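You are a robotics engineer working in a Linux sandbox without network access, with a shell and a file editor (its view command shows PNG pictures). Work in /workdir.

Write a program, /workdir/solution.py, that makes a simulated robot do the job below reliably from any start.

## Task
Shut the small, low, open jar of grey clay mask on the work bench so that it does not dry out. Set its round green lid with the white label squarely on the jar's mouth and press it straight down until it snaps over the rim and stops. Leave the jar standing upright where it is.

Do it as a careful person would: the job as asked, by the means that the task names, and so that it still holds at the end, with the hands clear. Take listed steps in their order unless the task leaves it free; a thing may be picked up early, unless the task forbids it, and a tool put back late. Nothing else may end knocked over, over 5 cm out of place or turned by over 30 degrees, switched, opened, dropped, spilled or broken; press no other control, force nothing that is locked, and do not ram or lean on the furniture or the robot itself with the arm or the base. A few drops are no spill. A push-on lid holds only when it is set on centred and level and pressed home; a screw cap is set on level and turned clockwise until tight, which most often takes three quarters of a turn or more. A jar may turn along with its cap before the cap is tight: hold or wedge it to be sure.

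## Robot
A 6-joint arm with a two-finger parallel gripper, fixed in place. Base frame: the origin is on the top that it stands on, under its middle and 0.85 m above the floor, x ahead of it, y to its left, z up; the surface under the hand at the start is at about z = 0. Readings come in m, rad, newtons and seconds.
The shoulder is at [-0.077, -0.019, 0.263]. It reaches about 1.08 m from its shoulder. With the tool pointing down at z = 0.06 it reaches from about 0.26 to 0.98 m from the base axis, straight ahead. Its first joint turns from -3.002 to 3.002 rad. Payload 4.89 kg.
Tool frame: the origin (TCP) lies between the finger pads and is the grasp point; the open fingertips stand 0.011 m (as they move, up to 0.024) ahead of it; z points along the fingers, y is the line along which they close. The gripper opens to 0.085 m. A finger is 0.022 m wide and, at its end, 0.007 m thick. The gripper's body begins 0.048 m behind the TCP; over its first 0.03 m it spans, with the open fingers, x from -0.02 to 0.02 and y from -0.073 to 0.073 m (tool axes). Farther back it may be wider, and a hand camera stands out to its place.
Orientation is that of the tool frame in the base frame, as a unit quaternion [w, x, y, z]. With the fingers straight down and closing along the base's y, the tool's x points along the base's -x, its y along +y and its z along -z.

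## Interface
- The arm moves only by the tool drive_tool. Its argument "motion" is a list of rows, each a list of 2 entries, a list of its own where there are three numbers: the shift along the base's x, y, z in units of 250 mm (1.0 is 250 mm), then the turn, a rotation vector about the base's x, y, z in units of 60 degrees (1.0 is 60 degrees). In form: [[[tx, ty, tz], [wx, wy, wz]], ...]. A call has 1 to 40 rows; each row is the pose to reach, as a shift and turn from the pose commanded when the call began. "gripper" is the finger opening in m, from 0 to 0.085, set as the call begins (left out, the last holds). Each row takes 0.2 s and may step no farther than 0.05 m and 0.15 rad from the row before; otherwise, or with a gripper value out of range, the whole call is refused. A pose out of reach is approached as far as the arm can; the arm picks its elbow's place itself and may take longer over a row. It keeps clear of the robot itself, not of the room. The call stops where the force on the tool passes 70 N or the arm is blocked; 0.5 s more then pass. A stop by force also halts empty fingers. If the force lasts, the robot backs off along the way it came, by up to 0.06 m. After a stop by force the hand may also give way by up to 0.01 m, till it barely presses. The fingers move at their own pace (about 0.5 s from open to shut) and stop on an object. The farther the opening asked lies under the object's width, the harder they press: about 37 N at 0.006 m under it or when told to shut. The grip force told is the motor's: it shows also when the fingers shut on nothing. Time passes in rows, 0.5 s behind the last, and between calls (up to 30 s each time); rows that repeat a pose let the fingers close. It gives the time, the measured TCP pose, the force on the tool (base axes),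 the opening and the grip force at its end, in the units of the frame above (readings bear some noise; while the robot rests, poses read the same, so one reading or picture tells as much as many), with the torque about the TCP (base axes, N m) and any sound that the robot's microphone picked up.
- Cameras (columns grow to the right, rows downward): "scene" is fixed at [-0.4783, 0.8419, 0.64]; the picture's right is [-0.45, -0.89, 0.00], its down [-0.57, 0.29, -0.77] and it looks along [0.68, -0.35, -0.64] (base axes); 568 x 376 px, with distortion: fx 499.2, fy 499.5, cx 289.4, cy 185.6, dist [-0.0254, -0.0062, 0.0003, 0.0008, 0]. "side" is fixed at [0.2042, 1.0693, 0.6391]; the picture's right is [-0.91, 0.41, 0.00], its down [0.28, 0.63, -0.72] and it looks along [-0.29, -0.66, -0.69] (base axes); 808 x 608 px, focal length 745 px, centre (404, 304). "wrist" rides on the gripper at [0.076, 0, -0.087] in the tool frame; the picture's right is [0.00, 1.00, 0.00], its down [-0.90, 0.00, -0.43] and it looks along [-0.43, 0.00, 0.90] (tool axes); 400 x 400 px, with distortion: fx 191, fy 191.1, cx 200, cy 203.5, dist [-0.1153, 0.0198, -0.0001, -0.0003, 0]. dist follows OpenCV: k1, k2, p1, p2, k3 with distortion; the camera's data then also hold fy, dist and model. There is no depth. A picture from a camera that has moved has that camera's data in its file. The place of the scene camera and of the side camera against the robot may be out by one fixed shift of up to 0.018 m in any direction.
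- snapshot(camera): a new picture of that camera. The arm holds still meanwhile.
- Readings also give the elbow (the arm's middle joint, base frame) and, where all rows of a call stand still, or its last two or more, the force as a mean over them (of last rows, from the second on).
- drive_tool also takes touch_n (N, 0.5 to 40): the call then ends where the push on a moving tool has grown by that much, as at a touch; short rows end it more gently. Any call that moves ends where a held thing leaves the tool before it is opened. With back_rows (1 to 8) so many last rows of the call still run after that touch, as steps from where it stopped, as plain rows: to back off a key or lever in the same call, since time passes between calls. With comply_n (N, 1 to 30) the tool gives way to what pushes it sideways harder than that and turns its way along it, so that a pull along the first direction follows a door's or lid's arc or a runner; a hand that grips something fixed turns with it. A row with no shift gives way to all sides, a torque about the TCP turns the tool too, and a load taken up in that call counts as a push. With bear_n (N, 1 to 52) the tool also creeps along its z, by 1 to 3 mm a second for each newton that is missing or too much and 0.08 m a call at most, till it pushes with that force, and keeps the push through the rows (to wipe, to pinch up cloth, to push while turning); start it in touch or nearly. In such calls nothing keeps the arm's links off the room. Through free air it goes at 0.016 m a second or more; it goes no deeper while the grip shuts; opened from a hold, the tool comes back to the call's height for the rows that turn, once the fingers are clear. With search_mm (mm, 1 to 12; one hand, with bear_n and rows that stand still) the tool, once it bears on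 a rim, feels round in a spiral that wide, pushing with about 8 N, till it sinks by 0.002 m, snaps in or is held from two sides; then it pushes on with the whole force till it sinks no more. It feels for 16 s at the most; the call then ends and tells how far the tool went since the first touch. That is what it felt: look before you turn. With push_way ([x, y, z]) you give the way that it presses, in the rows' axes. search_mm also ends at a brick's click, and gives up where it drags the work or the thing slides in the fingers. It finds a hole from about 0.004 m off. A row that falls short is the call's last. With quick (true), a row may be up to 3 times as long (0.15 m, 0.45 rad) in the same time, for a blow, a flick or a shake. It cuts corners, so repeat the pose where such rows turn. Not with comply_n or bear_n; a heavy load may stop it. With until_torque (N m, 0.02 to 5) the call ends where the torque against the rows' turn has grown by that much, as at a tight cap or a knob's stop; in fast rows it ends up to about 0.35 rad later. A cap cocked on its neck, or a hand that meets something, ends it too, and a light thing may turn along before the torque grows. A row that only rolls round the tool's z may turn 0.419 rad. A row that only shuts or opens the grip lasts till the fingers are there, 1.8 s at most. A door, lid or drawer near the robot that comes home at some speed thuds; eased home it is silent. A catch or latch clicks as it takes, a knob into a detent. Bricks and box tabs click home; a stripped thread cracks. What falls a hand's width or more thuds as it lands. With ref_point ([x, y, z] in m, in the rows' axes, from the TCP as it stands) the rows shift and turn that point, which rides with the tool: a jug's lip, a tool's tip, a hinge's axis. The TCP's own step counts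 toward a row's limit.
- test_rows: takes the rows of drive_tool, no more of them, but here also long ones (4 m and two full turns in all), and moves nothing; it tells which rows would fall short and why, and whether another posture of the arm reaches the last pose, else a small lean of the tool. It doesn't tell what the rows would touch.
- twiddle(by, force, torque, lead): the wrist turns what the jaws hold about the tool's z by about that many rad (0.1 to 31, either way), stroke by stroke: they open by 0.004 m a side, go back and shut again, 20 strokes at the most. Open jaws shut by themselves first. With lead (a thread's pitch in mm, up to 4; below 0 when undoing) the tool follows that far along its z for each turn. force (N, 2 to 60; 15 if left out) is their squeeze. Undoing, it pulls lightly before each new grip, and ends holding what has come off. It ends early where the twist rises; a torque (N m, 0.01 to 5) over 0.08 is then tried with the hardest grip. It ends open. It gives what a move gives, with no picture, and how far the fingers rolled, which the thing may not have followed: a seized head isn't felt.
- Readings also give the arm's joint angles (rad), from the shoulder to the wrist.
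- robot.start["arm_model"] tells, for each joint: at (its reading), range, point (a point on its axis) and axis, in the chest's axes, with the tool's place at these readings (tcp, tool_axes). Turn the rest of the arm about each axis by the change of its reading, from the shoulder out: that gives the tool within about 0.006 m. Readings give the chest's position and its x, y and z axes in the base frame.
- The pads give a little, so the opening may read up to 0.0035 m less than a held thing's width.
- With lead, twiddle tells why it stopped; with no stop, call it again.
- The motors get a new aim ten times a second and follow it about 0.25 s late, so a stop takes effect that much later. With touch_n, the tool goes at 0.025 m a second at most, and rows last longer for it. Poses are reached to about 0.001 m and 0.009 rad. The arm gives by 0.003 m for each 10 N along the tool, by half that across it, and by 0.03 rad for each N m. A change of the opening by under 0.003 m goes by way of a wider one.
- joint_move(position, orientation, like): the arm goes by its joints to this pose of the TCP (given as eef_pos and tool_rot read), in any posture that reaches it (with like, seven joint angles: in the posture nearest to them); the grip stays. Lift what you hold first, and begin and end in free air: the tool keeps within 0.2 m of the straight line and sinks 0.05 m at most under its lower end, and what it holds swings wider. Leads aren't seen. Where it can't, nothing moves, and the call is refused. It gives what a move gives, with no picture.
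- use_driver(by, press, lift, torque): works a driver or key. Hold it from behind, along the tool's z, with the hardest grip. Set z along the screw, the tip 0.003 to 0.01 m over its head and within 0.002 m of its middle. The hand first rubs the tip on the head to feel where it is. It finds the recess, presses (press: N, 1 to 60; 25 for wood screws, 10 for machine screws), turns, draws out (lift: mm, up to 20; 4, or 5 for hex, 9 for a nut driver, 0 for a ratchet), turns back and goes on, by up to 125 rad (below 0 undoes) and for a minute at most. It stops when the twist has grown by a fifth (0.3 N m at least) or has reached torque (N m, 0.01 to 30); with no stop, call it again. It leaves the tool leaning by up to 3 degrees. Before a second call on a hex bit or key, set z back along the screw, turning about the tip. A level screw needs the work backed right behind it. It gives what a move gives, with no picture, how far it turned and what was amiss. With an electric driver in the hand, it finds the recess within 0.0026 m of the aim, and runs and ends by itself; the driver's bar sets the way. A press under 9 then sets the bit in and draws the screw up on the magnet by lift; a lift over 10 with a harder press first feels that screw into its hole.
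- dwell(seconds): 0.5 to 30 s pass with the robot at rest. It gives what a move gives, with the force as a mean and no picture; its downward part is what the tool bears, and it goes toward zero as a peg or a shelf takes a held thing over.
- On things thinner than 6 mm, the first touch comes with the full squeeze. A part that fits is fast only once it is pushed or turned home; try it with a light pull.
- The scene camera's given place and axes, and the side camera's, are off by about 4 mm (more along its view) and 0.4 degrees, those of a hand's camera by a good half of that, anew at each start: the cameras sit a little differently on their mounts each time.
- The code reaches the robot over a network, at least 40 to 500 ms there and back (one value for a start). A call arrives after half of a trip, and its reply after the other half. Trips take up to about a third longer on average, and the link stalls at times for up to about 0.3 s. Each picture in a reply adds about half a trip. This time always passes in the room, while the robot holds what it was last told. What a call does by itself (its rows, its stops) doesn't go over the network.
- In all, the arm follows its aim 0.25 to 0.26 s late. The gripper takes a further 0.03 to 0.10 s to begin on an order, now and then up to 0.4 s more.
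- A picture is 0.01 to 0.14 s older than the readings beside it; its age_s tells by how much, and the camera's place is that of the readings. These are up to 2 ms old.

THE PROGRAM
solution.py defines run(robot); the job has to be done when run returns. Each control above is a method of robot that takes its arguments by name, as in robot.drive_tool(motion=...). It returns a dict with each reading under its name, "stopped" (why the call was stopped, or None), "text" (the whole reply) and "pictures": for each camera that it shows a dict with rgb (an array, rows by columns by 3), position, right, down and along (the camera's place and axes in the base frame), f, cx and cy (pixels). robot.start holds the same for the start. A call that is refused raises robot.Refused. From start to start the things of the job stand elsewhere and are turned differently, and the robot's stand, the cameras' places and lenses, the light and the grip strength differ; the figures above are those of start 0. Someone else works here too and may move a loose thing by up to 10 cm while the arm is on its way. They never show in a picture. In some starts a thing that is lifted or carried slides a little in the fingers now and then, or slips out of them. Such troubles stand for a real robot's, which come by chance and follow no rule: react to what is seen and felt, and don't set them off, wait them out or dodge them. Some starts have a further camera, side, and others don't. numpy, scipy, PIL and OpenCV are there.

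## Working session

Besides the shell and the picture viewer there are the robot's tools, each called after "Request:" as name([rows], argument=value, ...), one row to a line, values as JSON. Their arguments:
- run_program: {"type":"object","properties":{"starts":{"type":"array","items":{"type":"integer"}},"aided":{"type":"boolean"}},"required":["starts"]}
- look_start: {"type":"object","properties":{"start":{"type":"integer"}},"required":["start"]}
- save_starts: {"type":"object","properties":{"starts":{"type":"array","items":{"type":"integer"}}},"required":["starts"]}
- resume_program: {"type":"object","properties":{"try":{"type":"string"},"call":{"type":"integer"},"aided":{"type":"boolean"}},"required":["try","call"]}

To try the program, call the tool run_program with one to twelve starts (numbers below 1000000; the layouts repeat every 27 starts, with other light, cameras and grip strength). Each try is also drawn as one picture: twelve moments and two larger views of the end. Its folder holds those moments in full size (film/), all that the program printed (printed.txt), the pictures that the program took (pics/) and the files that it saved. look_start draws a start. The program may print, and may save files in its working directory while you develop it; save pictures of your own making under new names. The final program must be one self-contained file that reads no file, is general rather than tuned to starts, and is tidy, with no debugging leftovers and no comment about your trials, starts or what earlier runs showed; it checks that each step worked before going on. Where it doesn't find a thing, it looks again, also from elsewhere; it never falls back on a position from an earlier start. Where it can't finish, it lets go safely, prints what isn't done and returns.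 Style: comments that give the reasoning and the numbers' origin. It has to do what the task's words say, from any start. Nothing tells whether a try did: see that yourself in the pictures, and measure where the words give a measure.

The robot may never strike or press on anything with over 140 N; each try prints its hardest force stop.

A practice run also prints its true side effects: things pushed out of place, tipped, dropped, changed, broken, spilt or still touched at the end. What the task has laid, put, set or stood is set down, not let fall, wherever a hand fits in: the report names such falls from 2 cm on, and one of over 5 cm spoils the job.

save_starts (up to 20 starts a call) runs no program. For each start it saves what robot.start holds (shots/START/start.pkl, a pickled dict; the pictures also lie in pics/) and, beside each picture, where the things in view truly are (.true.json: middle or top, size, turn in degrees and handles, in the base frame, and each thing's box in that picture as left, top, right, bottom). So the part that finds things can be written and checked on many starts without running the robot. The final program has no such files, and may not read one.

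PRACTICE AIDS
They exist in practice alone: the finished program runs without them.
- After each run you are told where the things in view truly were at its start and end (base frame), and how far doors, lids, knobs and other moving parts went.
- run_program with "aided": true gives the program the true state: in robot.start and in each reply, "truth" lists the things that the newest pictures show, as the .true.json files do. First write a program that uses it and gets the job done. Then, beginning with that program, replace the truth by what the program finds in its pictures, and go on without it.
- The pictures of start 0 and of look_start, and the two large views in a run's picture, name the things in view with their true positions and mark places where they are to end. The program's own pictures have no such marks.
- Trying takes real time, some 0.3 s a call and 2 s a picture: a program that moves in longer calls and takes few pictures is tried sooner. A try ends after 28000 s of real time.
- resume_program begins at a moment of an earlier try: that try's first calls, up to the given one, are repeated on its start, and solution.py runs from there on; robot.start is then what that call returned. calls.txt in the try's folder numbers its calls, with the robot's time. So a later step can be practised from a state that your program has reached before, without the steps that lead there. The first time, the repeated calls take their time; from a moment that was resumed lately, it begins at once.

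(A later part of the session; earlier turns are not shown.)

View /workdir/runs/025_start6030/film.png

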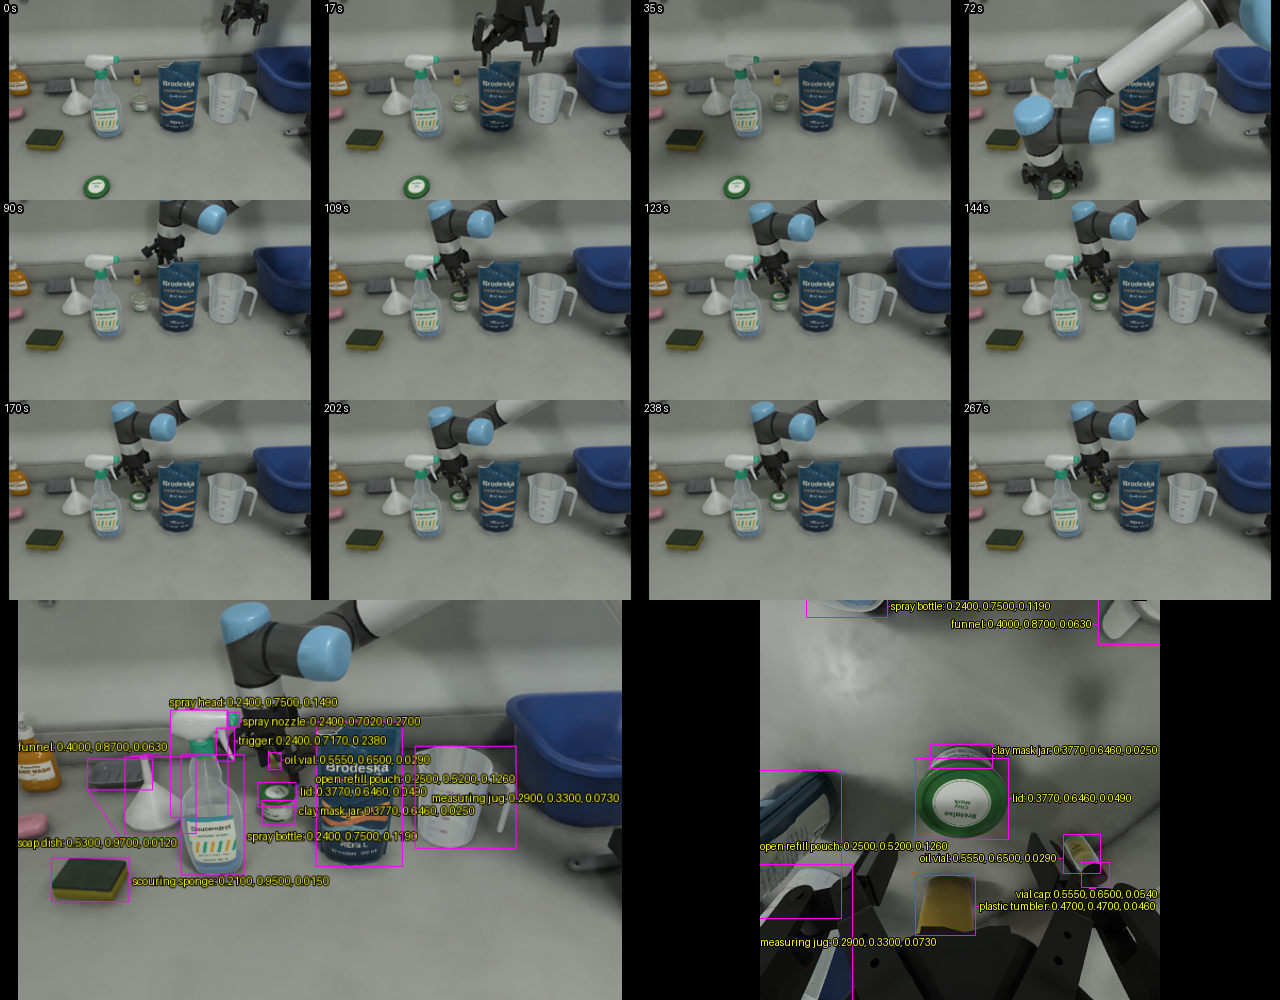

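```bash
cd /workdir && cat src/a_head.py src/e_job.py
```

```text
"""Shut the jar of clay mask with its green push-on lid.

1. Find the lid, and fly the hand camera over the bench. Stereo between those
   pictures gives a map of all that the arm must not touch.
2. Choose the hand's turn and lean so that hand and wrist are clear of that map
   both at the lid and at the jar, and plan the ways between.
3. Grip the lid by its edge. Measure the held lid and the jar's rim in one
   picture, so that the camera's mounting error drops out.
4. Lower the lid by touch, push it until it snaps, let go, press it home with
   the shut fingertips, check the result and draw back.

A step that has not worked raises Trouble. The lid is then laid down, looked for
afresh and, if it has fallen on its edge or its back, turned label up again.

Lengths are in m, angles in rad, forces in N. A pose is the vector
(x, y, z, lean about x, lean about y, yaw) of the TCP in the base frame.
"""
import contextlib
import copy

import cv2
import numpy as np
from scipy import ndimage
from scipy.optimize import least_squares
from scipy.sparse import coo_matrix
from scipy.sparse.csgraph import dijkstra
from scipy.spatial import cKDTree
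from scipy.spatial.transform import Rotation

UP = np.array([0.0, 0.0, 1.0])

# The two things, as measured. The bench top is z = 0.
LID_RADIUS = 0.036
LID_HEIGHT = 0.010
LABEL_RADIUS = 0.0225
LABEL_HEIGHT = 0.009        # over the lid's lower edge
JAR_RADIUS = 0.032
JAR_HEIGHT = 0.049
CLAY_HEIGHT = 0.042
CLAY_TINT = np.array([-0.038, -0.102])  # log(R/G), log(B/G), less the bench's
SHUT_HEIGHT = 0.0435        # the lid's lower edge when it is home; 0.0012 more before the snap
LABEL_TOP = SHUT_HEIGHT + LABEL_HEIGHT


class Trouble(Exception):
    """A step has not worked; the text says what was seen or felt."""


class Unmapped(Trouble):
    """A trouble that calls for a new survey of the bench."""


# ---------------------------------------------------------------- the arm

OPEN = 0.085
TOUCH = 3       # N; the force reading's noise is about 1
STILL = [[0.0, 0.0, 0.0], [0.0, 0.0, 0.0]]


def row(shift, turn=np.zeros(3)):
    """A row of drive_tool, in its units."""
    return [(np.asarray(shift) / 0.25).tolist(), (turn / np.radians(60)).tolist()]


class Arm:
    """The robot's calls in terms of poses, with heights counted from the bench."""

    def __init__(self, robot):
        self.robot = robot
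        self.reading = robot.start
        self.bench = 0.0        # the bench's z in the base frame, as felt
        self.eye_error = np.zeros(3)    # of the hand camera's place, in its own axes
        self.holding = False
        self.snapped = False    # the microphone has heard the lid go over the rim

    @property
    def place(self):
        return np.array(self.reading["eef_pos"]) - self.bench * UP

    @property
    def axes(self):
        return Rotation.from_quat(np.roll(self.reading["tool_rot"], -1)).as_matrix()

    @property
    def pose(self):
        joints = self.reading["joint angles"]
        return pose_of(self.place, self.axes, joints[0] + np.pi - joints[-1])

    def view(self, camera="wrist"):
        view = View(self.robot.snapshot(camera=camera)["pictures"][camera], camera == "wrist")
        return view.moved(self.eye_error) if view.on_hand else view

    def views(self):
        return [self.view(camera) for camera in self.robot.start["pictures"]]

    def drive(self, rows, **options):
        """Run rows, listening for the snap and watching for the loss of the lid."""
        self.reading = self.robot.drive_tool(motion=rows, **options)
        self.snapped |= "snap" in str(self.reading.get("heard"))
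        # The pads give by up to 0.0035; twice that means that nothing is between them.
        if self.holding and self.reading["opening"] < 2 * LID_RADIUS - 0.008:
            self.holding = False
            raise Trouble("the lid has slipped out of the fingers")

    def reaches(self, place):
        """Whether the hand gets there as it is turned now."""
        return "would fall short" not in self.robot.test_rows(motion=[row(place - self.place)])

    def grip(self, opening):
        self.holding = False
        self.drive([STILL] * 4, gripper=opening)

    def follow(self, poses, **options):
        turns = Rotation.from_matrix(tool_axes(poses) @ self.axes.T).as_rotvec()
        rows = [row(pose[:3] - self.place, turn) for pose, turn in zip(poses, turns)]
        self.drive(rows, **options)
        if self.reading["stopped"]:
            raise Trouble(f"the arm was stopped: {self.reading['stopped']}")

    def move(self, goal, step=0.045, tries=2):
        """Go straight to a pose. Starting and stopping softly keeps the arm on the line."""
        start = self.pose
        turn = np.linalg.norm((goal - start)[3:])
        # The longest row, in the middle, stays under the limits of 0.05 m and 0.15 rad.
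        count = int(np.pi / 2 * max(np.linalg.norm((goal - start) * SWING) / step, turn / 0.11)) + 2
        if count > 40 or turn > 2.5:
            self.move((start + goal) / 2, step)
            self.move(goal, step)
            return
        shares = (1 - np.cos(np.linspace(0, np.pi, count + 1)[1:, None])) / 2
        self.follow(start + (goal - start) * shares)
        # Rows count from the commanded pose, which lies up to 0.013 too deep after a push.
        miss = np.linalg.norm((self.pose - goal) * SWING)
        if miss > 0.006 and tries > 1:
            self.move(goal, step, tries - 1)
        elif miss > 0.015:
            raise Trouble("the arm fell short of a pose")

    def nudge(self, shift, **options):
        """A slow shift. The hand's turn is left alone, since each change of it
        takes up the joints' play anew."""
        count = int(np.linalg.norm(shift) / 0.005) + 1
        self.drive([row(shift * (k + 1) / count) for k in range(count)], **options)

    def feel_down(self, depth):
        """Go down by depth at most; True if something was touched."""
        self.nudge(-depth * UP, touch_n=TOUCH)
        return self.reading["stopped"] is not None

    def push_down(self, force):
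        self.drive([STILL] * 10, bear_n=force, push_way=[0, 0, -1])

    def lever(self, point):
        """The level way from a point to where the upward force on the tool acts."""
        force = np.array(self.reading["contact_force"])
        torque = self.reading["wrist_torque"] - np.cross(point - self.place, force)
        return np.cross(UP, torque)[:2] / max(force[2], 1.0)


def pose_of(place, axes, yaw_near):
    """The pose with these tool axes, its yaw within half a turn of yaw_near."""
    lean = np.cross(-UP, axes[:, 2])
    lean /= np.sinc(np.arccos(np.clip(-axes[2, 2], -1, 1)) / np.pi)
    x, y, _ = Rotation.from_rotvec(-lean).apply(axes[:, 0])
    return np.r_[place, lean[:2], yaw_near + wrapped(np.arctan2(y, x) - yaw_near)]


# ---------------------------------------------------------------- the job

OVER_ALL = 0.35     # a TCP height that clears bottles and pouches, which are under 0.3
LIGHT_PUSH = 10     # N; about what a centred lid needs to snap
GRIP_PUSH = 18      # N; about what a weak grip bears before the lid slides in it
HOME_PUSHES = (28, 45)  # N, by the fingertips; the harder is a third of what is allowed


def survey_pose(heading, out, left, height, tilt):
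    """A pose by a line from the arm's axis, with the camera on the arm's left."""
    way = np.array([np.cos(heading), np.sin(heading)])
    place = BASE[:2] + out * way + left * np.array([-way[1], way[0]])
    return tilted([*place, height], heading + np.pi / 2, tilt)


def lying_lid(view):
    """The lid's lower middle and normal, where it lies label up and about level
    (within 18 degrees) on the bench or on the jar."""
    for height in (0.0, JAR_HEIGHT):
        place = find(lid_scores, height + LID_HEIGHT, [view], view.position[:2], 0.35)
        label = place is not None and fit_label(view, np.append(place, height + LABEL_HEIGHT))
        if label:
            middle, normal = label[0] - LABEL_HEIGHT * label[1], label[1]
            if normal[2] > 0.95 and (abs(middle[2]) < 0.005 or abs(middle[2] - JAR_HEIGHT) < 0.01):
                return middle, normal
    raise Trouble("the lid does not lie where it was last seen")


class Job:
    """What is known of the bench so far, and the steps of the work."""

    def __init__(self, robot):
        self.arm = Arm(robot)
        self.lids = []      # where the middle of the lid's lower edge was seen lying
        self.jars = []      # where the jar's axis was seen
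        self.jar_lost = True
        self.surveys = 0
        self.needs_survey = True
        self.points = self.eye = None   # what the last survey saw, and from where
        self.room = None
        self.tilt = 0.0     # of the hand when the lid in it is level
        self.spot = None    # where the lid was first taken from the bench
        self.held = None    # the lid's lower middle and its normal, in tool axes
        self.aim = np.zeros(2)  # from the jar's axis as seen to its axis as felt

    # -- finding things

    def sight(self, views):
        """Note where these views show the lid and the jar."""
        lid = find(lid_scores, LID_HEIGHT, views)
        jar = find(jar_scores, CLAY_HEIGHT, views)
        if lid is not None:
            self.lids.append(np.append(lid, 0.0))
        if jar is not None:
            self.jars.append(jar)
            self.jar_lost = False

    def first_look(self):
        """Find the lid, and leave the hand high over the things on the bench."""
        arm = self.arm
        self.sight([View(picture, camera == "wrist")
                    for camera, picture in arm.robot.start["pictures"].items()])
        # What hangs over the bench is not known yet, so draw in a little while rising,
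        # unless that leans the elbow back into the robot's body.
        heading, out = bearing(arm.place), np.linalg.norm((arm.place - BASE)[:2])
        for change in np.arange(-0.04 * (out > 0.38), 0.1, 0.02):
            high = survey_pose(heading, out + change, 0.0, OVER_ALL, 0.0)[:3]
            if arm.reaches(high):
                break
        arm.move(np.r_[high, arm.pose[3:]])
        for turn in (0.5, 1.0, 1.5, None):
            if not self.lids:
                self.sight(arm.views())
            if self.lids:
                return
            if turn:
                arm.move(survey_pose(heading + turn, 0.55, 0.0, OVER_ALL, 0.0))
        raise Trouble("the lid is nowhere to be seen")

    def survey(self):
        """Map the bench from two rows of pictures along the left edge of the work: one
        looking down, one looking right, where the arm's wrist hangs. The rows zigzag,
        since stereo is blind to edges that run along the camera's way."""
        arm = self.arm
        heading = max(bearing(place) for place in self.lids[:1] + self.jars[:1])
        heading += 0.1 * (self.surveys % 3)     # a repeat looks from elsewhere
        self.surveys += 1
        outs = np.linspace(0.44, 0.75, 7)
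        tracks = ([survey_pose(heading, out, 0.04 * (-1) ** (k // 2), 0.38 + 0.06 * (k % 2), -0.2)
                   for k, out in enumerate(outs[::-1])],
                  [survey_pose(heading, out, -0.08, 0.52 + 0.07 * (k % 2), -0.95)
                   for k, out in enumerate(outs)])
        if self.room is not None:
            self.fly(tracks[0][0])
        elif np.linalg.norm((arm.place - BASE)[:2]) < 0.42:
            # From so close in, a straight way would lean the elbow back into the body.
            arm.move(survey_pose((heading + bearing(arm.place)) / 2, 0.47, 0.0, OVER_ALL, 0.0))
        rows = [], []
        for track, views in zip(tracks, rows):
            for pose in track:
                arm.move(pose)
                views.append(arm.view())
        error = mount_error(rows[0] + rows[1], arm.place, arm.axes)
        arm.eye_error += error
        dbg("  mount", (error * 1000).round(1))
        rows = [[view.moved(error) for view in views] for views in rows]
        arm.move(survey_pose(heading, 0.65, 0.0, OVER_ALL, 0.0))
        self.points = np.concatenate([stereo(views) for views in rows])
        self.eye = np.mean([view.position for view in rows[1]], 0)
        views = rows[0] + rows[1] + arm.views()
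        self.sight(views)
        if self.jar_lost:
            raise Unmapped("the jar is nowhere to be seen")
        self.redraw_map()
        self.needs_survey = False
        return views

    def redraw_map(self):
        self.room = Room(self.points, self.eye, self.lids, self.jars)

    def fly(self, goal):
        """Go to a pose round all that the map shows; slowly where it is narrow."""
        for corner in plan_way(self.room, self.arm.pose, goal):
            gap = legs_cost(self.room, self.arm.pose[None], corner[None])[1][0]
            dbg("  leg", corner.round(2), gap.round(3))
            self.arm.move(corner, np.clip(gap, 0.015, 0.045))

    def see_lid(self):
        """Note where the hand camera shows the lid lying, and give its lower middle."""
        middle, _ = lying_lid(self.arm.view())
        on_jar = middle[2] > JAR_HEIGHT / 2
        self.lids.append(middle * [1, 1, on_jar])
        if on_jar and np.linalg.norm(middle[:2] - self.jars[-1]) > JAR_RADIUS:
            self.jars.append(middle[:2])
            self.redraw_map()
        return middle

    def spots_lid(self):
        """Whether the hand camera shows the lid lying ready; if so it is noted."""
        with contextlib.suppress(Trouble):
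            self.see_lid()
            return True
        return False

    def look_again(self):
        """After a mishap: find the lid afresh, if need be in a new survey."""
        around = self.arm.place[:2]
        self.redraw_map()
        if not (self.spots_lid() or self.search(self.arm.views(), around)
                or self.search(self.survey(), around)):
            raise Trouble("the lid is nowhere to be seen")

    def search(self, views, around):
        """Look closely at what is green in the views; True once the lid lies ready."""
        ruled_out = []
        # First a lid that lies label up anywhere, then up to three green patches near by.
        kinds = [(lid_scores, LID_HEIGHT, 1.0)] + [(green_scores, 0.02, 0.3)] * 3
        for scores_of, height, reach in kinds:
            guess = find(scores_of, height, views, around, reach, ruled_out)
            if guess is not None:
                if self.inspect(guess):
                    return True
                ruled_out.append(guess)
        return False

    def inspect(self, guess):
        """Look at a place from three sides; if the lid lies there, make it lie ready."""
        arm, views = self.arm, []
        for tilt in np.radians([0, 30, -20]):
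            # Aiming 0.035 up keeps the fingers over a lid that stands on its edge.
            look = lid_approach(self.room, np.append(guess, 0.035), tilt, arm.pose[5])[2]
            if look is not None:
                self.fly(look)
                if self.spots_lid():
                    return True
                views.append(arm.view())
        lid = fit_disc(views, np.append(guess, 0.025))
        if lid is None:
            return False
        self.turn_label_up(*lid)
        if not self.spots_lid():
            raise Trouble("the lid does not lie label up yet")
        return True

    def see_held_lid(self, view):
        """Measure anew how the lid sits in the fingers, as it may slide."""
        middle, normal = self.lid_in_hand, self.arm.axes @ self.held[1]
        label = fit_label(view, middle + LABEL_HEIGHT * normal, normal)
        if label is None:
            raise Trouble("the lid's label is not to be seen between the fingers")
        self.keep_hold(label[0] - LABEL_HEIGHT * label[1], label[1])
        # Between flat pads it can turn only about the line along which they close.
        tilt = np.arctan2(self.held[1][0], -self.held[1][2])
        if abs(tilt - self.tilt) > np.radians(3):
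            self.tilt = tilt

    def keep_hold(self, middle, normal):
        """Note how the lid sits in the fingers."""
        self.held = self.arm.axes.T @ (middle - self.arm.place), self.arm.axes.T @ normal
        dbg("  held", (self.held[0] * 1000).round(1), np.degrees(normal[:2]).round(1))

    @property
    def lid_in_hand(self):
        return self.arm.place + self.arm.axes @ self.held[0]

    # -- the steps

    def approach_jar(self):
        """The poses that seat the lid and that show the rim, for the present tilt."""
        _, low, look = jar_approach(self.room, self.jars[-1], self.tilt, self.arm.pose[5])
        if low is None:
            raise Unmapped("the map shows no room for this grip at the jar")
        return low, look

    def go_to_lid(self):
        """Bring the open hand just over the lid, following it if it is moved."""
        arm = self.arm
        for _ in range(5):
            lid = self.lids[-1]
            self.tilt = best_tilt(self.room, lid, self.jars[-1], arm.pose[5])
            _, low, look = lid_approach(self.room, lid, self.tilt, self.approach_jar()[0][5])
            dbg("  tilt", np.degrees(self.tilt).round(), low.round(3))
            self.fly(look)
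            for up in (LIFT, 0.02, None):
                self.see_lid()
                if np.linalg.norm(self.lids[-1] - lid) > 0.015:
                    break
                if up is None:
                    return
                arm.move(shifted(grip_pose(self.lids[-1], low[5], self.tilt), up), 0.03)
            print("The lid lies elsewhere now.")
            if up != LIFT:
                arm.move(shifted(arm.pose, LIFT - 0.02), 0.03)
        raise Trouble("the lid does not stay put")

    def close_on(self, point):
        """From just over it, grip the lid with the fingertips down at the point's height."""
        arm = self.arm
        grip = grip_pose(point, arm.pose[5], self.tilt)
        arm.nudge((grip[:3] - arm.place) * [1, 1, 0])
        if point[2] == 0:
            # Feel for the bench, then leave room for the tips' advance as they close.
            depth = tip_depth(TIPS_OPEN, self.tilt)
            touched = arm.feel_down(arm.place[2] - depth + 0.006)
            if not touched or abs(arm.place[2] - depth) > 0.005:
                raise Trouble("the fingertips did not meet the bench beside the lid")
            arm.bench += arm.place[2] - depth
        arm.nudge((grip[2] - arm.place[2]) * UP)
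        arm.grip(0.0)
        if not -0.005 < arm.reading["opening"] - 2 * LID_RADIUS < 0.002:
            raise Trouble("the fingers did not close on the lid's edge")

    def pick_up(self):
        """Grip the lid, measure how it sits in the fingers, and lift it."""
        arm = self.arm
        on_bench = self.lids[-1][2] == 0
        self.close_on(self.lids[-1])
        view = arm.view()
        middle, normal = lying_lid(view)
        dbg("  bench %.4f lid z %.4f" % (arm.bench, middle[2]), arm.reading["opening"])
        if on_bench:
            # Here the lid's height is known, which shows what is left of the camera's error.
            arm.eye_error -= view.axes @ UP * middle[2]
            middle[2] = 0
            if self.spot is None:
                self.spot = middle
        self.keep_hold(middle, normal)
        arm.holding = True
        arm.move(shifted(arm.pose, LIFT if on_bench else HOVER), 0.02)

    def turn_label_up(self, middle, normal):
        """Take up a lid that lies any way, and lay it flat where it lay at first."""
        arm = self.arm
        self.lids.append(middle * [1, 1, 0])
        self.redraw_map()
        point, yaw, self.tilt, lean = odd_grip(self.room, middle, normal, arm.pose[5])
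        dbg("  odd", point.round(3), round(yaw, 2), np.degrees([self.tilt, lean]).round())
        self.fly(shifted(grip_pose(point, yaw, self.tilt), ODD_LIFT))
        arm.move(shifted(grip_pose(point, yaw, self.tilt), 0.02), 0.02)
        self.close_on(point)
        self.keep_hold(np.append(middle[:2], max(middle[2], LID_HEIGHT / 2)), normal)
        arm.holding = True
        arm.move(shifted(arm.pose, ODD_LIFT), 0.02)

        self.room.lid_overhang = 0.02
        way = laying_way(self.room, self.lids[-1] if self.spot is None else self.spot,
                         self.held[0] * [1, 0, 1], lean, yaw)
        self.fly(shifted(way[0], LIFT))
        arm.move(shifted(way[0], 0.012), 0.02)
        if not arm.feel_down(0.025):
            raise Trouble("the lid's edge did not meet the bench")
        # At about half their grip the pads let the lid turn. A change of under 0.003
        # would go by way of a wider opening, and let it topple.
        arm.drive([STILL] * 3, gripper=arm.reading["opening"] - 0.0033)
        arm.follow(way - way[0] + arm.pose, bear_n=12, push_way=[0, 0, -1])
        arm.grip(OPEN)
        arm.move(shifted(arm.pose, ODD_LIFT), 0.02)

    def go_to_jar(self):
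        """Carry the lid to where the rim can be measured, following the jar if it is moved."""
        arm = self.arm
        for _ in range(5):
            self.fly(self.approach_jar()[1])
            view = arm.view()
            self.see_held_lid(view)
            rim = fit_rim(view, self.jars[-1], 0.015)
            if rim is not None:
                self.jars.append(rim)
                return
            # Seen by a fixed camera alone, the jar's place may be out by 0.03.
            jar = fit_rim(view, self.jars[-1], 0.04)
            if jar is None:
                jar = find(jar_scores, CLAY_HEIGHT, arm.views(), self.jars[-1], 0.2)
            if jar is None:
                break
            print("The jar stands elsewhere now.")
            self.jars.append(jar)
            self.redraw_map()
        self.jar_lost = True
        raise Unmapped("the jar is not where it was last seen")

    def centre_lid(self, height):
        """Bring the lid's lower middle on to the jar's axis, to within 0.0004."""
        for _ in range(4):
            shift = np.append(self.jars[-1] + self.aim, height) - self.lid_in_hand
            if np.linalg.norm(shift * [1, 1, 0.3]) < 0.0004:
                break
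            self.arm.nudge(shift)

    def level_over_jar(self, height):
        """Hold the lid level over the jar, with its lower edge at that height."""
        pose = tilted(np.zeros(3), self.arm.pose[5], self.tilt)
        pose[:3] = np.append(self.jars[-1], height) - tool_axes(pose) @ self.held[0]
        if self.room.clearance(pose, mind_jar=False)[0] < TIGHT / 2:
            raise Trouble("the lid has turned in the fingers and there is no room to level it")
        self.arm.move(pose, 0.02)

    def push_on(self):
        """Lower the lid by touch and push it; True if it has gone over the rim."""
        arm = self.arm
        over_rim = (SHUT_HEIGHT + JAR_HEIGHT) / 2
        touched = arm.feel_down(self.lid_in_hand[2] - SHUT_HEIGHT + 0.004)
        dbg("  touch", touched, ((self.lid_in_hand - [*self.jars[-1], 0]) * 1000).round(1))
        if not touched:
            return False
        if self.lid_in_hand[2] > over_rim:
            # Its edge stands on the rim, on the side to which it must go. A hard push
            # would cock it and drag the jar; a light one seats it or shows that side.
            arm.push_down(LIGHT_PUSH)
            lever = arm.lever(self.lid_in_hand)
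            dbg("  lever", (lever * 1000).round(1), ((self.lid_in_hand - [*self.jars[-1], 0]) * 1000).round(1), arm.reading["contact_force"])
            if self.lid_in_hand[2] > over_rim and np.linalg.norm(lever) > JAR_RADIUS / 3:
                # The lid finds its seat from about 0.001 off.
                self.aim += 0.0012 * lever / np.linalg.norm(lever)
                return arm.snapped
        arm.push_down(GRIP_PUSH)
        dbg("  push", ((self.lid_in_hand - [*self.jars[-1], 0]) * 1000).round(1), arm.snapped)
        if not arm.snapped:
            self.see_held_lid(arm.view())
        return arm.snapped or self.lid_in_hand[2] < over_rim

    def set_on(self):
        """Put the lid on the jar, let go and lift the hand off."""
        arm = self.arm
        for _ in range(6):
            self.go_to_jar()
            self.level_over_jar(SHUT_HEIGHT + HOVER)
            for _ in range(3):
                tilt = self.tilt
                self.level_over_jar(JAR_HEIGHT + 0.010)
                self.see_held_lid(arm.view())
                if self.tilt == tilt:
                    break
            self.centre_lid(JAR_HEIGHT + 0.003)
            if self.push_on():
                arm.grip(OPEN)
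            arm.move(shifted(arm.pose, HOVER), 0.02)
            if not arm.holding:
                return
        raise Trouble("the lid does not go over the rim")

    def press_home(self):
        """Press on the middle of a lid that lies in its seat; True if it is home then."""
        arm = self.arm
        middle = self.see_lid()
        # On the rim its lower edge would be at the jar's full height.
        if abs(middle[2] - SHUT_HEIGHT) > 0.004:
            return False
        arm.grip(0.0)
        depth = tip_depth(TIPS_SHUT, self.tilt)
        corner = arm.axes @ [-HALF_FINGER * np.sign(self.tilt), 0, TIPS_SHUT]
        arm.nudge((middle - arm.place - corner) * [1, 1, 0])
        home = False
        if arm.feel_down(arm.place[2] - depth - LABEL_TOP + 0.004):
            for force in HOME_PUSHES:
                arm.push_down(force)
                dbg("  top", (arm.place[2] - depth).round(4), arm.reading["contact_force"], arm.snapped)
                proud = arm.place[2] - depth - LABEL_TOP
                home = proud < 0.0003   # a quarter of the snap's travel
                # A cocked lid stands 0.003 proud, and more force would only jam it.
                if home and arm.snapped or proud > 0.002:
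                    break
        arm.move(shifted(arm.pose, 0.02), 0.02)
        arm.grip(OPEN)
        middle = self.see_lid()
        dbg("  lid", ((middle - [*self.jars[-1], 0]) * 1000).round(1))
        return home and abs(middle[2] - SHUT_HEIGHT) < 0.004

    def draw_back(self):
        """Take the hand up along its own axis, as far as there is room."""
        pose = self.arm.pose
        way = [shifted(pose, up, up * np.tan(self.tilt)) for up in np.arange(0.0, 0.15, 0.01)]
        gaps = self.room.clearance(way, mind_jar=False)
        self.arm.move(way[np.cumprod(gaps >= min(gaps[0], 0.025)).sum() - 1], 0.02)

    def let_go(self):
        """Lay a held lid down where it was taken, and lift the open hand off."""
        arm = self.arm
        if arm.holding and self.spot is not None and not arm.snapped:
            low = lid_approach(self.room, self.spot, self.tilt, arm.pose[5])[1]
            if low is not None:
                with self.reporting():
                    self.fly(shifted(low, LIFT))
        with self.reporting():
            while arm.holding and self.lid_in_hand[2] > 0 and not arm.feel_down(0.1):
                pass
        with self.reporting():
            arm.grip(OPEN)
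            arm.move(shifted(arm.pose, max(0.0, 0.095 - arm.place[2])), 0.02)

    def attempt(self):
        """Do the job from the state that things are in."""
        if self.room is None:
            self.first_look()
        if self.needs_survey:
            self.survey()
        else:
            self.look_again()
        self.go_to_lid()
        on_jar = self.lids[-1][2] > 0
        if not (on_jar and self.press_home()):
            if on_jar and self.arm.snapped:
                # A lid that has snapped would take the jar along if it were lifted.
                raise Trouble("the lid has snapped on, but it does not feel home")
            self.pick_up()
            self.set_on()
            if not self.press_home():
                raise Trouble("the lid is not home")

    @contextlib.contextmanager
    def reporting(self):
        """Print what goes wrong within, and carry on behind it. A ValueError is
        how a fit to a useless picture fails."""
        try:
            yield
        except (Trouble, ValueError, self.arm.robot.Refused) as trouble:
            print(f"Trouble: {trouble}.")
            self.needs_survey |= isinstance(trouble, Unmapped)


def run(robot):
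    """Shut the jar. After a mishap, let go safely and begin again from what is seen."""
    job = Job(robot)
    for _ in range(8):
        with job.reporting():
            job.attempt()
            break
        job.let_go()
    else:
        print("Not done: the lid is not pressed home on the jar.")
        return
    with job.reporting():
        job.draw_back()
    print("The jar is shut.")
```

```bash
cd /workdir && cat dev/footer.py dev/mk.sh dev/final.sh dev/sheet.py dev/summ.sh; cat runs/025_start6030/calls.txt | sed -n 52,70p; cat runs/025_start6004/printed.txt
```

```text
# ---- development only
import pickle, traceback
class _Rec:
    def __init__(s, r):
        s._r = r; s.start = r.start; s.Refused = r.Refused; s.log = [dict(r.start)]
    def __getattr__(s, n):
        f = getattr(s._r, n)
        def g(**k):
            r = f(**k); e = dict(r); e['call'] = n; e['args'] = k
            e['stack'] = [x.name for x in traceback.extract_stack()[:-1]][-5:]
            if _JOB: e['state'] = (_JOB[0].arm.eye_error.copy(), _JOB[0].arm.bench, _JOB[0].jars[-1:], _JOB[0].lids[-1:], _JOB[0].held, _JOB[0].tilt)
            s.log.append(e)
            if r.get('heard') or (r.get('stopped') and 'changed by as much' not in r['stopped']): dbg('   #', len(s.log) - 1, r.get('heard'), r.get('stopped'))
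            return r
        return g
_JOB = []
_DBG = []
def dbg(*a):
    _DBG.append('%3d ' % (len(REC.log) - 1) + ' '.join(map(str, a)))
_print = print
def print(*a):
    dbg(*a); _print(*a)
_init = Job.__init__
def _init2(s, r):
    _init(s, r); _JOB[:] = [s]
Job.__init__ = _init2
_run = run
def run(robot):
    global REC
    REC = r = _Rec(robot)
    try:
        _run(r)
    except Exception:
        print(traceback.format_exc()[-500:])
    finally:
        open('dbg.txt', 'w').write('\n'.join(_DBG) + '\n')
        pickle.dump(r.log, open('log.pkl', 'wb'))
        if _JOB[0].points is not None: pickle.dump((_JOB[0].points.astype('f4'), _JOB[0].eye, _JOB[0].lids, _JOB[0].jars), open('cloud.pkl', 'wb'))
cd /workdir; cat src/a_head.py src/b_vision.py src/c_map.py src/d_grip.py src/e_job.py "$@" > solution.py; python3 -c "import solution" && wc -l solution.py
cd /workdir; cat src/a_head.py src/b_vision.py src/c_map.py src/d_grip.py src/e_job.py | grep -vE '^\s*dbg\(' > solution.py; python3 -c "import solution" && wc -l solution.py
import pickle,cv2,numpy as np,sys
def sheet(ims,cols,name,w=None):
    if w: ims=[cv2.resize(i,(w,int(i.shape[0]*w/i.shape[1])),interpolation=cv2.INTER_AREA if w<i.shape[1] else cv2.INTER_CUBIC) for i in ims]
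    H=max(i.shape[0] for i in ims);W=max(i.shape[1] for i in ims)
    rows=(len(ims)+cols-1)//cols
    o=np.zeros((rows*H,cols*W,3),np.uint8)
    for k,i in enumerate(ims): o[k//cols*H:k//cols*H+i.shape[0],k%cols*W:k%cols*W+i.shape[1]]=i
    cv2.imwrite(name,o[...,::-1])
if __name__=='__main__':
  for a,b in((0,12),(12,24),(24,36)):
    ims=[]
    for i in range(a,b):
        s=pickle.load(open(f'shots/{i}/start.pkl','rb'))
        im=s['pictures']['scene']['rgb'].copy(); cv2.putText(im,str(i),(5,25),0,0.9,(255,255,0),2); ims.append(im)
    sheet(ims,3,f'dev/scene{a}.png')
for d in "$@"; do echo "== $d: $(grep -E 'disc|odd|DROP|tilt|touch|lever|push|top|#|Trouble|elsewhere|Not done|Error' $d/dbg.txt | sed -E 's/ +/ /g; s/tilt ([-0-9.]+) .*/tilt \1/; s/(top [0-9.]+) \[.*\]/\1/; s/stopped in row [0-9]+: //; s/; the commanded.*//' | cut -c1-90 | tr '\n' '|')"; done
52 89.7 s drive_tool
53 92.1 s drive_tool
54 92.3 s snapshot
55 94.4 s drive_tool
56 95.7 s drive_tool
57 95.8 s snapshot
58 96.8 s drive_tool
59 97.6 s drive_tool
60 98.5 s drive_tool
61 99.4 s drive_tool
62 100.5 s drive_tool
63 103.1 s drive_tool
64 105.0 s drive_tool
65 107.1 s drive_tool
66 108.2 s drive_tool
67 109.5 s snapshot
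68 111.7 s drive_tool
69 111.9 s snapshot
70 113.0 s drive_tool
The jar stands elsewhere now.
The jar is shut.
```

```bash
cd /workdir && cat src/d_grip.py src/b_vision.py
```

```text
# ---------------------------------------------------------------- grips

TIPS_OPEN, TIPS_ON_LID, TIPS_SHUT = 0.0108, 0.0158, 0.0241  # the fingertips, ahead of the TCP
HALF_FINGER = 0.011
CAMERA = np.array([0.076, 0.0, -0.087])     # in tool axes
# The hand may tilt about the line along which it closes, and still grip a level
# lid. A tilt over 0 lifts the camera; under -20 degrees it would near the bench.
TILTS = np.radians([0, 10, -10, 20, -20, 30])
LIFT = 0.065    # takes the lid from the bench to over the jar's height
HOVER = 0.035   # over the seat; even the shut fingertips clear the seated lid there


def bearing(place):
    return np.arctan2(place[1] - BASE[1], place[0] - BASE[0])


def tilted(place, yaw, tilt):
    """The pose with the hand tilted about the line along which it closes."""
    return np.r_[place, tilt * np.sin(yaw), -tilt * np.cos(yaw), yaw]


def shifted(pose, up, back=0.0):
    """The pose raised, and moved level away from the camera's side."""
    return pose + [-back * np.cos(pose[5]), -back * np.sin(pose[5]), up, 0, 0, 0]


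def tip_depth(tips, tilt):
    """How far the fingertips' lowest corner lies under the TCP."""
    return tips * np.cos(tilt) + HALF_FINGER * abs(np.sin(tilt))


def grip_pose(point, yaw, tilt):
    """The pose that grips a level lid whose lower edge has its middle at point.

    The lid is thin, so the fingertips go down to that edge. Tilted pads meet it
    so near their lowest corner that they miss only 0.0015 of its height.
    """
    pose = tilted(point + (tip_depth(TIPS_ON_LID, tilt) + 0.0003) * UP, yaw, tilt)
    from_corner = 0.0015 / max(abs(np.sin(tilt)), 0.0015 / HALF_FINGER)
    off_middle = np.sign(tilt) * (HALF_FINGER - from_corner)
    return shifted(pose, 0.0, TIPS_ON_LID * np.sin(tilt) - off_middle * np.cos(tilt))


def yaws_at(place):
    """Yaws over the whole range of the last joint."""
    return bearing(place) + np.pi + np.arange(-3.0, 2.7, 0.15)


def best_approach(room, point, tilt, yaw_now, rise, looks, **minding):
    """(merit, grip pose, look pose) for the yaw and look with most room.

    The hand goes from one of the looks, given as (up, back), to rise over the
    grip and then straight down. The merit is the least gap on that way, less a
    few mm for turning far or for a look later in the list.
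    """
    choices = []
    for yaw in yaws_at(point):
        low = grip_pose(point, yaw, tilt)
        for rank, (up, back) in enumerate(looks):
            above, look = shifted(low, rise), shifted(low, up, back)
            way = np.r_[np.linspace(low, above, 5), np.linspace(above, look, 8)]
            gap = room.clearance(way, **minding).min()
            if gap > TIGHT:
                merit = min(gap, 0.025) + 0.1 * min(gap, 0.07)
                choices.append((merit - 0.002 * rank - 0.0015 * abs(yaw - yaw_now), low, look))
    return max(choices, key=lambda choice: choice[0], default=(-np.inf, None, None))


def lid_approach(room, lid, tilt, yaw_now):
    """The lid is looked at from along the tool's axis."""
    looks = [(up, up * np.tan(tilt)) for up in (0.10, 0.06)]
    return best_approach(room, lid, tilt, yaw_now, LIFT, looks, mind_jar=lid[2] == 0, laden=False)


def jar_approach(room, jar, tilt, yaw_now):
    """The jar is looked at from where the whole rim shows past the held lid; the
    lower, the larger it shows."""
    beside, _, over = tool_axes(tilted(np.zeros(3), 0.0, tilt)) @ (CAMERA - TIPS_ON_LID * UP)
    slope = (beside - LID_RADIUS) / over    # of the sight line past the lid's edge
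    looks = [(up, max(0.0, LID_RADIUS + JAR_RADIUS + 0.010 - slope * up))
             for up in (HOVER, 0.07, 0.11, 0.15)]
    return best_approach(room, np.append(jar, SHUT_HEIGHT), tilt, yaw_now, HOVER, looks,
                         mind_jar=False)


def best_tilt(room, lid, jar, yaw_now):
    """The tilt with most room at both places; 10 degrees must gain 0.004 of it."""
    merits = [min(lid_approach(room, lid, tilt, yaw_now)[0],
                  jar_approach(room, jar, tilt, yaw_now)[0]) - 0.023 * abs(tilt) for tilt in TILTS]
    if max(merits) == -np.inf:
        raise Unmapped("the map shows no room for the hand at the lid or at the jar")
    return TILTS[np.argmax(merits)]


# A lid that has fallen may lean on something or lie upside down. It is gripped across
# its level diameter and pressed on the bench with one edge, till it has turned flat
# between the pads. Its lean is counted like the hand's tilt: pi is upside down.
STEEPEST = np.radians(75)       # a lid on its edge is in balance at about 80 degrees
TILT_RANGE = np.radians([-46, 60])  # camera and wrist clear the bench with the lid on edge
ODD_LIFT = 0.09     # LIFT, and the part of a lid on edge that hangs under the fingers


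def touch_down_tilt(lean):
    """The hand's tilt that makes the lid tip label up, given the lid's lean in an
    upright hand; None if the hand cannot tilt so far."""
    tilt = np.clip(lean, -STEEPEST, STEEPEST) - lean
    return tilt if TILT_RANGE[0] <= tilt <= TILT_RANGE[1] else None


def odd_grip(room, middle, normal, yaw_now):
    """(point to grip, yaw, tilt, the lid's lean in an upright hand) with most room.
    A grip that can turn the lid label up goes before one that can only move it."""
    slope = np.hypot(*normal[:2])
    if middle[2] < LID_HEIGHT:
        point, normal = middle * [1, 1, 0], np.sign(normal[2]) * UP
    else:
        # Where the lid leans, the fingertips have room to reach past its middle.
        point = middle - min(LID_HEIGHT / 2 + LID_RADIUS * slope, 0.012) * UP
    choices = []
    for yaw in yaws_at(middle):
        ahead, beside = normal[:2] @ [[np.cos(yaw), -np.sin(yaw)], [np.sin(yaw), np.cos(yaw)]]
        # Upside down counts as +pi, the side on which the hand can tilt farther.
        lean = wrapped(np.arctan2(-ahead, normal[2]) - 1) + 1
        for tilt in np.radians([-30, -15, 0, 15, 30, 45, 60]) if abs(beside) < 0.15 else ():
            low = grip_pose(point, yaw, tilt)
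            way = np.linspace(low, shifted(low, ODD_LIFT), 8)
            gap = room.clearance(way, mind_jar=middle[2] < JAR_HEIGHT, laden=False).min()
            if gap > TIGHT:
                turns_up = touch_down_tilt(lean - tilt) is not None
                merit = (turns_up + min(gap, 0.025) - 0.03 * abs(beside)
                         - 0.002 * abs(lean - tilt) - 0.0015 * abs(yaw - yaw_now))
                choices.append((merit, point, yaw, tilt, lean - tilt))
    if not choices:
        raise Unmapped("the map shows no room for the hand where the lid has fallen")
    return max(choices, key=lambda choice: choice[0])[1:]


def laying_way(room, spot, held, lean, yaw_now):
    """Poses that lay the lid flat at the spot, as if its lower edge were a hinge, and
    bring the hand upright. held is the lid's middle in tool axes."""
    if touch_down_tilt(lean) is None:
        lean = wrapped(lean - np.pi)    # it stays upside down, to be turned where there is room
    tilt = touch_down_tilt(lean)
    choices = []
    for yaw in yaws_at(spot):
        way = []
        for share in np.linspace(1, 0, 30):
            angle = abs(lean + tilt) * share
            pose = tilted(spot, yaw, tilt * share)
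            pose[:3] -= tool_axes(pose) @ held
            back = LID_RADIUS * (1 - np.cos(angle)) + LID_HEIGHT / 2 * np.sin(angle)
            way.append(shifted(pose, LID_RADIUS * np.sin(angle) + LID_HEIGHT / 2 * np.cos(angle),
                               np.sign(lean) * back))
        gap = room.clearance(way + [shifted(way[k], LIFT) for k in (0, -1)]).min()
        if gap > TIGHT:
            choices.append((min(gap, 0.025) - 0.0015 * abs(yaw - yaw_now), np.array(way)))
    if not choices:
        raise Unmapped("the map shows no room to lay the lid down")
    return max(choices, key=lambda choice: choice[0])[1]

# ---------------------------------------------------------------- pictures

class View:
    """A picture with its camera."""

    def __init__(self, picture, on_hand):
        self.rgb = picture["rgb"].astype(np.float32)
        self.on_hand = on_hand
        self.position = np.array(picture["position"], float)
        # The axes come rounded, so make them square again.
        u, _, vt = np.linalg.svd([picture[k] for k in ("right", "down", "along")])
        self.axes = u @ vt
        self.matrix = np.array([[picture["f"], 0, picture["cx"]],
                                [0, picture.get("fy", picture["f"]), picture["cy"]],
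                                [0, 0, 1.0]])
        self.dist = np.array(picture.get("dist", np.zeros(5)), float)

    def moved(self, shift):
        """The same picture, with the camera shifted along its own axes."""
        view = copy.copy(self)
        view.position = self.position + shift @ self.axes
        return view

    def project(self, points):
        """Pixels of points; those behind or far beside the camera land outside."""
        local = (points - self.position) @ self.axes.T
        x, y = np.moveaxis(local[..., :2] / np.maximum(local[..., 2:], 1e-3), -1, 0)
        r2 = x * x + y * y
        k1, k2, p1, p2, k3 = self.dist
        gain = 1 + r2 * (k1 + r2 * (k2 + r2 * k3))
        bent = np.stack([x * gain + 2 * p1 * x * y + p2 * (r2 + 2 * x * x),
                         y * gain + 2 * p2 * x * y + p1 * (r2 + 2 * y * y)], -1)
        pixels = bent * self.matrix.diagonal()[:2] + self.matrix[:2, 2]
        return np.where((r2 < 3.0)[..., None], pixels, -99.0)

    def colours(self, points, smooth=cv2.INTER_LINEAR):
        """Colours seen at a 2-d array of points; black outside the picture."""
        pixels = self.project(points).astype(np.float32)
        return np.maximum(cv2.remap(self.rgb, pixels, None, smooth), 0)

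    def rays(self, pixels):
        """The directions, in base axes, in which pixels look."""
        flat = cv2.undistortPointsIter(
            pixels.reshape(-1, 1, 2).astype(float), self.matrix, self.dist, None, None,
            (cv2.TERM_CRITERIA_COUNT, 30, 0))[:, 0]
        return np.c_[flat, np.ones(len(flat))] @ self.axes


# The outline of an open finger's pad as the hand camera sees it, in tool axes,
# and the way out of the pad from each of the four edges.
PAD_OUTLINE = np.array([(0.011, 0.0491, -0.0025), (0.011, 0.0491, 0.0083), (0.011, 0.0426, 0.0083),
                        (-0.011, 0.0426, 0.0083), (-0.011, 0.0426, -0.0225)])
PAD_OUTWARD = np.array([(0, 1, 0), (0.6, 0, 0.8), (0, -1, 0), (0, -1, 0)])


def mount_error(views, place, axes):
    """How far the hand camera sits from its given place, in its own axes.

    The dark fingers stand still in all views, so they are what stays dark among
    each pixel's brightest values. The tool's place and axes are those of the last view.
    """
    view = copy.copy(views[-1])
    view.rgb = np.log(np.sort([other.rgb for other in views], 0)[-3] + 20)
    edges = np.linspace(PAD_OUTLINE[:-1], PAD_OUTLINE[1:], 12)[2:-2]

    def brightness(shift, outward):
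        pad = (edges + outward * PAD_OUTWARD).reshape(-1, 3)
        both = place + np.array([pad, pad * [1, -1, 1]]) @ axes.T
        return view.moved(shift).colours(both, cv2.INTER_CUBIC).mean()

    error = np.zeros(3)
    for width in (0.003, 0.0015, 0.0008, 0.0004):
        shifts = error + np.mgrid[-4:5, -4:5, -4:5].reshape(3, -1).T * width * 0.7
        error = max(shifts, key=lambda shift: brightness(shift, width) - brightness(shift, -width))
    return error


def greenness(colours):
    """0 for grey, teal or yellow; 1 for the lid, even where glare leaves its G
    only a fifth over its R and B."""
    red, green, blue = np.moveaxis(np.log(colours + 5), -1, 0)
    return np.clip((green - np.maximum(red, blue) - 0.4 * abs(red - blue) - 0.07) / 0.1, 0, 1)


CELL = 0.004    # of the plan views; about two pixels at the cameras' range


def plan_view(view, height, centre, reach):
    """The picture laid on a level plane, and the place of each of its cells."""
    steps = np.arange(-reach, reach, CELL)
    x, y = np.meshgrid(centre[0] + steps, centre[1] + steps)
    places = np.stack([x, y, np.full_like(x, height)], -1)
    return view.colours(places), places[..., :2]


def ring_mean(image, inner, outer, sector=0, sectors=1):
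    """For each cell of a plan view, the mean over a ring (or a sector) round it."""
    half = int(outer / CELL) + 1
    y, x = np.mgrid[-half:half + 1, -half:half + 1] * CELL
    part = np.floor((np.arctan2(y, x) / (2 * np.pi) % 1) * sectors)
    kernel = (np.hypot(x, y) >= inner) & (np.hypot(x, y) <= outer) & (part == sector)
    return cv2.filter2D(image, -1, (kernel / kernel.sum()).astype(np.float32))


def lid_scores(colours):
    """Near 1 where a green ring of the lid's size has no green in or round it."""
    green = greenness(colours)
    stray = np.maximum(ring_mean(green, 0.042, 0.054), ring_mean(green, 0, 0.016))
    return ring_mean(green, 0.025, 0.035) - stray


def green_scores(colours):
    """Over 0.5 where a green patch, at least as large as the lid edge on, lies alone."""
    green = greenness(colours)
    within, around = ring_mean(green, 0, LID_RADIUS), ring_mean(green, 0.06, 0.075)
    return np.sqrt(np.maximum(1.5 * within - 6 * around, 0))


def jar_scores(colours):
    """Near 1 where an even disc has the clay's tint against all sides round it.

    Differences of log colour ratios depend neither on shade nor on colour cast.
    """
    log = np.log(colours + 5)
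    tint = log[..., [0, 2]] - log[..., [1]]

    def alike(difference):
        return np.exp(-0.5 * ((difference / np.float32([0.02, 0.035])) ** 2).sum(-1))

    middle = ring_mean(tint, 0, 0.016)
    outside = np.mean([alike(middle - ring_mean(tint, 0.037, 0.049, k, 8) - CLAY_TINT)
                       for k in range(8)], 0)
    inside = np.mean([alike(middle - ring_mean(tint, 0.012, 0.024, k, 8))
                      for k in range(8)], 0)
    return outside * inside ** 2


def find(scores_of, height, views, centre=(0.0, 0.0), reach=1.05, ruled_out=()):
    """The (x, y) at that height on which the views agree best, or None."""
    sightings = []
    for view in views:
        colours, places = plan_view(view, height, centre, reach)
        scores = scores_of(colours)
        scores[np.linalg.norm(places - centre, axis=-1) > reach] = 0
        for place in ruled_out:
            scores[np.linalg.norm(places - place, axis=-1) < 0.06] = 0
        best = np.unravel_index(scores.argmax(), scores.shape)
        if scores[best] > 0.45:     # about half of the thing shows
            near = np.linalg.norm(places - places[best], axis=-1) < 0.02
            weights = np.maximum(scores[near] - 0.7 * scores[best], 0)
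            # A fixed camera's place may be out by 0.02, the hand's by 0.003.
            sightings.append((*np.average(places[near], 0, weights), scores[best],
                              1.0 if view.on_hand else 0.03))
    if not sightings:
        return None
    sightings = np.array(sightings)
    places, scores, trust = sightings[:, :2], sightings[:, 2], sightings[:, 3]
    agree = np.linalg.norm(places[:, None] - places, axis=-1) < 0.035
    group = agree[(agree @ scores ** 2).argmax()]
    return np.average(places[group], 0, (scores * trust)[group])


def spokes(centre, normal, radii, count):
    """Points (count x radii x 3) on the spokes of a wheel."""
    first = np.cross(normal, [0.0, 1.0, 0.0] if abs(normal[1]) < 0.9 else UP)
    first /= np.linalg.norm(first)
    angles = np.linspace(0, 2 * np.pi, count, endpoint=False)[:, None]
    ways = np.cos(angles) * first + np.sin(angles) * np.cross(normal, first)
    return centre + ways[:, None] * radii[:, None]


def fit_label(view, centre, normal=UP):
    """The label's middle and normal from its outline, or None if it isn't there.

    The guess must lie within the label. The distance follows from the label's
    known size and the tilt from its ellipse. Seen square on, the ellipse says
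    little, so the guessed tilt weighs in like one outline point that is 0.0001
    off for each degree.
    """
    radii = np.arange(0.008, 0.038, 0.0001)
    expected = normal[:2] / normal[2]
    for _ in range(4):
        points = spokes(centre, normal, radii, 90)
        colours = view.colours(points, cv2.INTER_CUBIC)
        # The edge is the steep fall of R + B that has 4 mm of green behind it;
        # the print on the label is too thin for that.
        fall = -ndimage.gaussian_filter1d(colours[..., 0] + colours[..., 2], 4, order=1)
        behind = ndimage.minimum_filter1d(np.roll(greenness(colours), -35, 1), 40)
        steep = fall * (behind > 0.5)
        steep[:, -55:] = 0
        found = steep.max(1) > max(1.0, 0.3 * np.median(steep.max(1)))
        if found.sum() < 55:
            return None
        rays = view.rays(view.project(points[found, steep.argmax(1)[found]]))

        def misses(guess):
            way = np.append(guess[3:], 1.0)
            along = (guess[:3] - view.position) @ way / (rays @ way)
            hits = view.position + rays * along[:, None]
            return np.r_[np.linalg.norm(hits - guess[:3], axis=1) - LABEL_RADIUS,
                         0.006 * (guess[3:] - expected)]

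        fit = least_squares(misses, [*centre, *normal[:2] / normal[2]], loss="cauchy",
                            f_scale=0.0003, x_scale=[0.001] * 3 + [0.03] * 2)
        centre = fit.x[:3]
        normal = np.append(fit.x[3:], 1.0) / np.hypot(1.0, np.hypot(*fit.x[3:]))
    return (centre, normal) if (abs(fit.fun) < 0.0005).sum() >= 50 else None


def touching_planes(view, guess):
    """Outward normals of planes through the camera that touch the green patch at the guess."""
    green = greenness(cv2.resize(view.rgb, None, fx=2, fy=2)) > 0.5
    patches = ndimage.label(ndimage.binary_opening(green))[0]
    y, x = np.nonzero(patches)
    if len(x) == 0:
        return np.zeros((0, 3))
    rays = view.rays(np.c_[x, y] / 2 - 0.25)
    rays /= np.linalg.norm(rays, axis=1, keepdims=True)
    near = np.linalg.norm(np.cross(guess - view.position, rays), axis=1) < 0.05
    # Glare may cut the patch in pieces, so all large ones count.
    sizes = np.bincount(patches[y, x], near)
    rays = rays[sizes[patches[y, x]] > max(0.2 * sizes.max(), 100)]
    if len(rays) == 0:
        return rays
    middle = rays.mean(0) / np.linalg.norm(rays.mean(0))
    ways = spokes(np.zeros(3), middle, np.ones(1), 24)[:, 0]
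    planes = ways - ((rays @ ways.T) / (rays @ middle)[:, None]).max(0)[:, None] * middle
    return planes / np.linalg.norm(planes, axis=1, keepdims=True)


def fit_disc(views, guess):
    """The middle and the label's normal of a lid that lies any way, from its outline
    in views from different places; None if the green patch has not the lid's shape."""
    planes = [touching_planes(view, guess) for view in views]
    if sum(len(some) > 0 for some in planes) < 2:
        return None
    offsets = np.concatenate([some @ view.position for some, view in zip(planes, views)])
    planes = np.concatenate(planes)

    def misses(lid):
        length = np.linalg.norm(lid[3:])
        cosine = np.minimum(abs(planes @ lid[3:]) / length, 1)
        extent = LID_RADIUS * np.sqrt(1 - cosine ** 2) + LID_HEIGHT / 2 * cosine
        return np.append(planes @ lid[:3] + extent - offsets, 0.01 * (length - 1))

    # An outline fits a lean to either side, so start from leans all round.
    fit = min((least_squares(misses, [*guess, *normal], loss="soft_l1", f_scale=0.0005,
                             x_scale=[0.001] * 3 + [0.03] * 3)
               for normal in spokes(0.7 * UP, UP, np.array([0.3, 1.0]), 6).reshape(-1, 3)),
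              key=lambda fit: fit.cost)
    middle, normal = fit.x[:3], fit.x[3:] / np.linalg.norm(fit.x[3:])
    dbg("  disc", len(views), middle.round(4), normal.round(2), (np.percentile(abs(fit.fun), [50, 75, 90]) * 1000).round(2))
    if np.percentile(abs(fit.fun), 75) > 0.0015:
        return None
    # The face that is seen most squarely tells the side: the inside is all green.
    view = max(views, key=lambda view: abs((view.position - middle) @ normal))
    normal *= np.sign((view.position - middle) @ normal)
    inside = greenness(view.colours(spokes(middle, normal, np.array([0.004, 0.008]), 12))).mean()
    return middle, normal if inside < 0.6 else -normal


def fit_rim(view, guess, reach):
    """The (x, y) of the jar's rim, which shows as a thin bright ring, or None if
    there is none within reach of the guess."""
    radii = JAR_RADIUS + np.arange(-0.004, 0.004, 0.0002)

    def ridges(centres, count):
        points = spokes(np.zeros(3), UP, radii, count) + np.c_[
            centres, np.full(len(centres), JAR_HEIGHT)][:, None, None]
        colours = view.colours(points.reshape(len(centres), -1, 3), cv2.INTER_CUBIC)
        bright = np.log(colours.mean(-1) + 10).reshape(points.shape[:-1])
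        ridge = -ndimage.gaussian_filter1d(bright, 3, order=2, mode="nearest")
        return points[..., 14:-14, :2], ridge[..., 14:-14]

    # Capping the ridge's strength makes a whole faint ring beat a short glint.
    steps = np.arange(-reach, reach + 0.0005, 0.001)
    centres = guess + np.stack(np.meshgrid(steps, steps), -1)
    scores = [np.minimum(ridges(line, 36)[1].max(-1), 0.004).sum(1) for line in centres]
    centre = centres.reshape(-1, 2)[np.argmax(scores)]
    for _ in range(2):
        points, ridge = (values[0] for values in ridges(centre[None], 120))
        found = ridge.max(1) > 0.002
        if found.sum() < 60:
            return None
        tops = points[found, ridge.argmax(1)[found]]
        fit = least_squares(lambda c: np.linalg.norm(tops - c[:2], axis=1) - c[2],
                            [*centre, JAR_RADIUS], loss="cauchy", f_scale=0.0002)
        centre = fit.x[:2]
    dbg("  rim r %.1f n %d" % (fit.x[2] * 1000, (abs(fit.fun) < 0.0004).sum()))
    return centre if (abs(fit.fun) < 0.0004).sum() >= 70 else None
```

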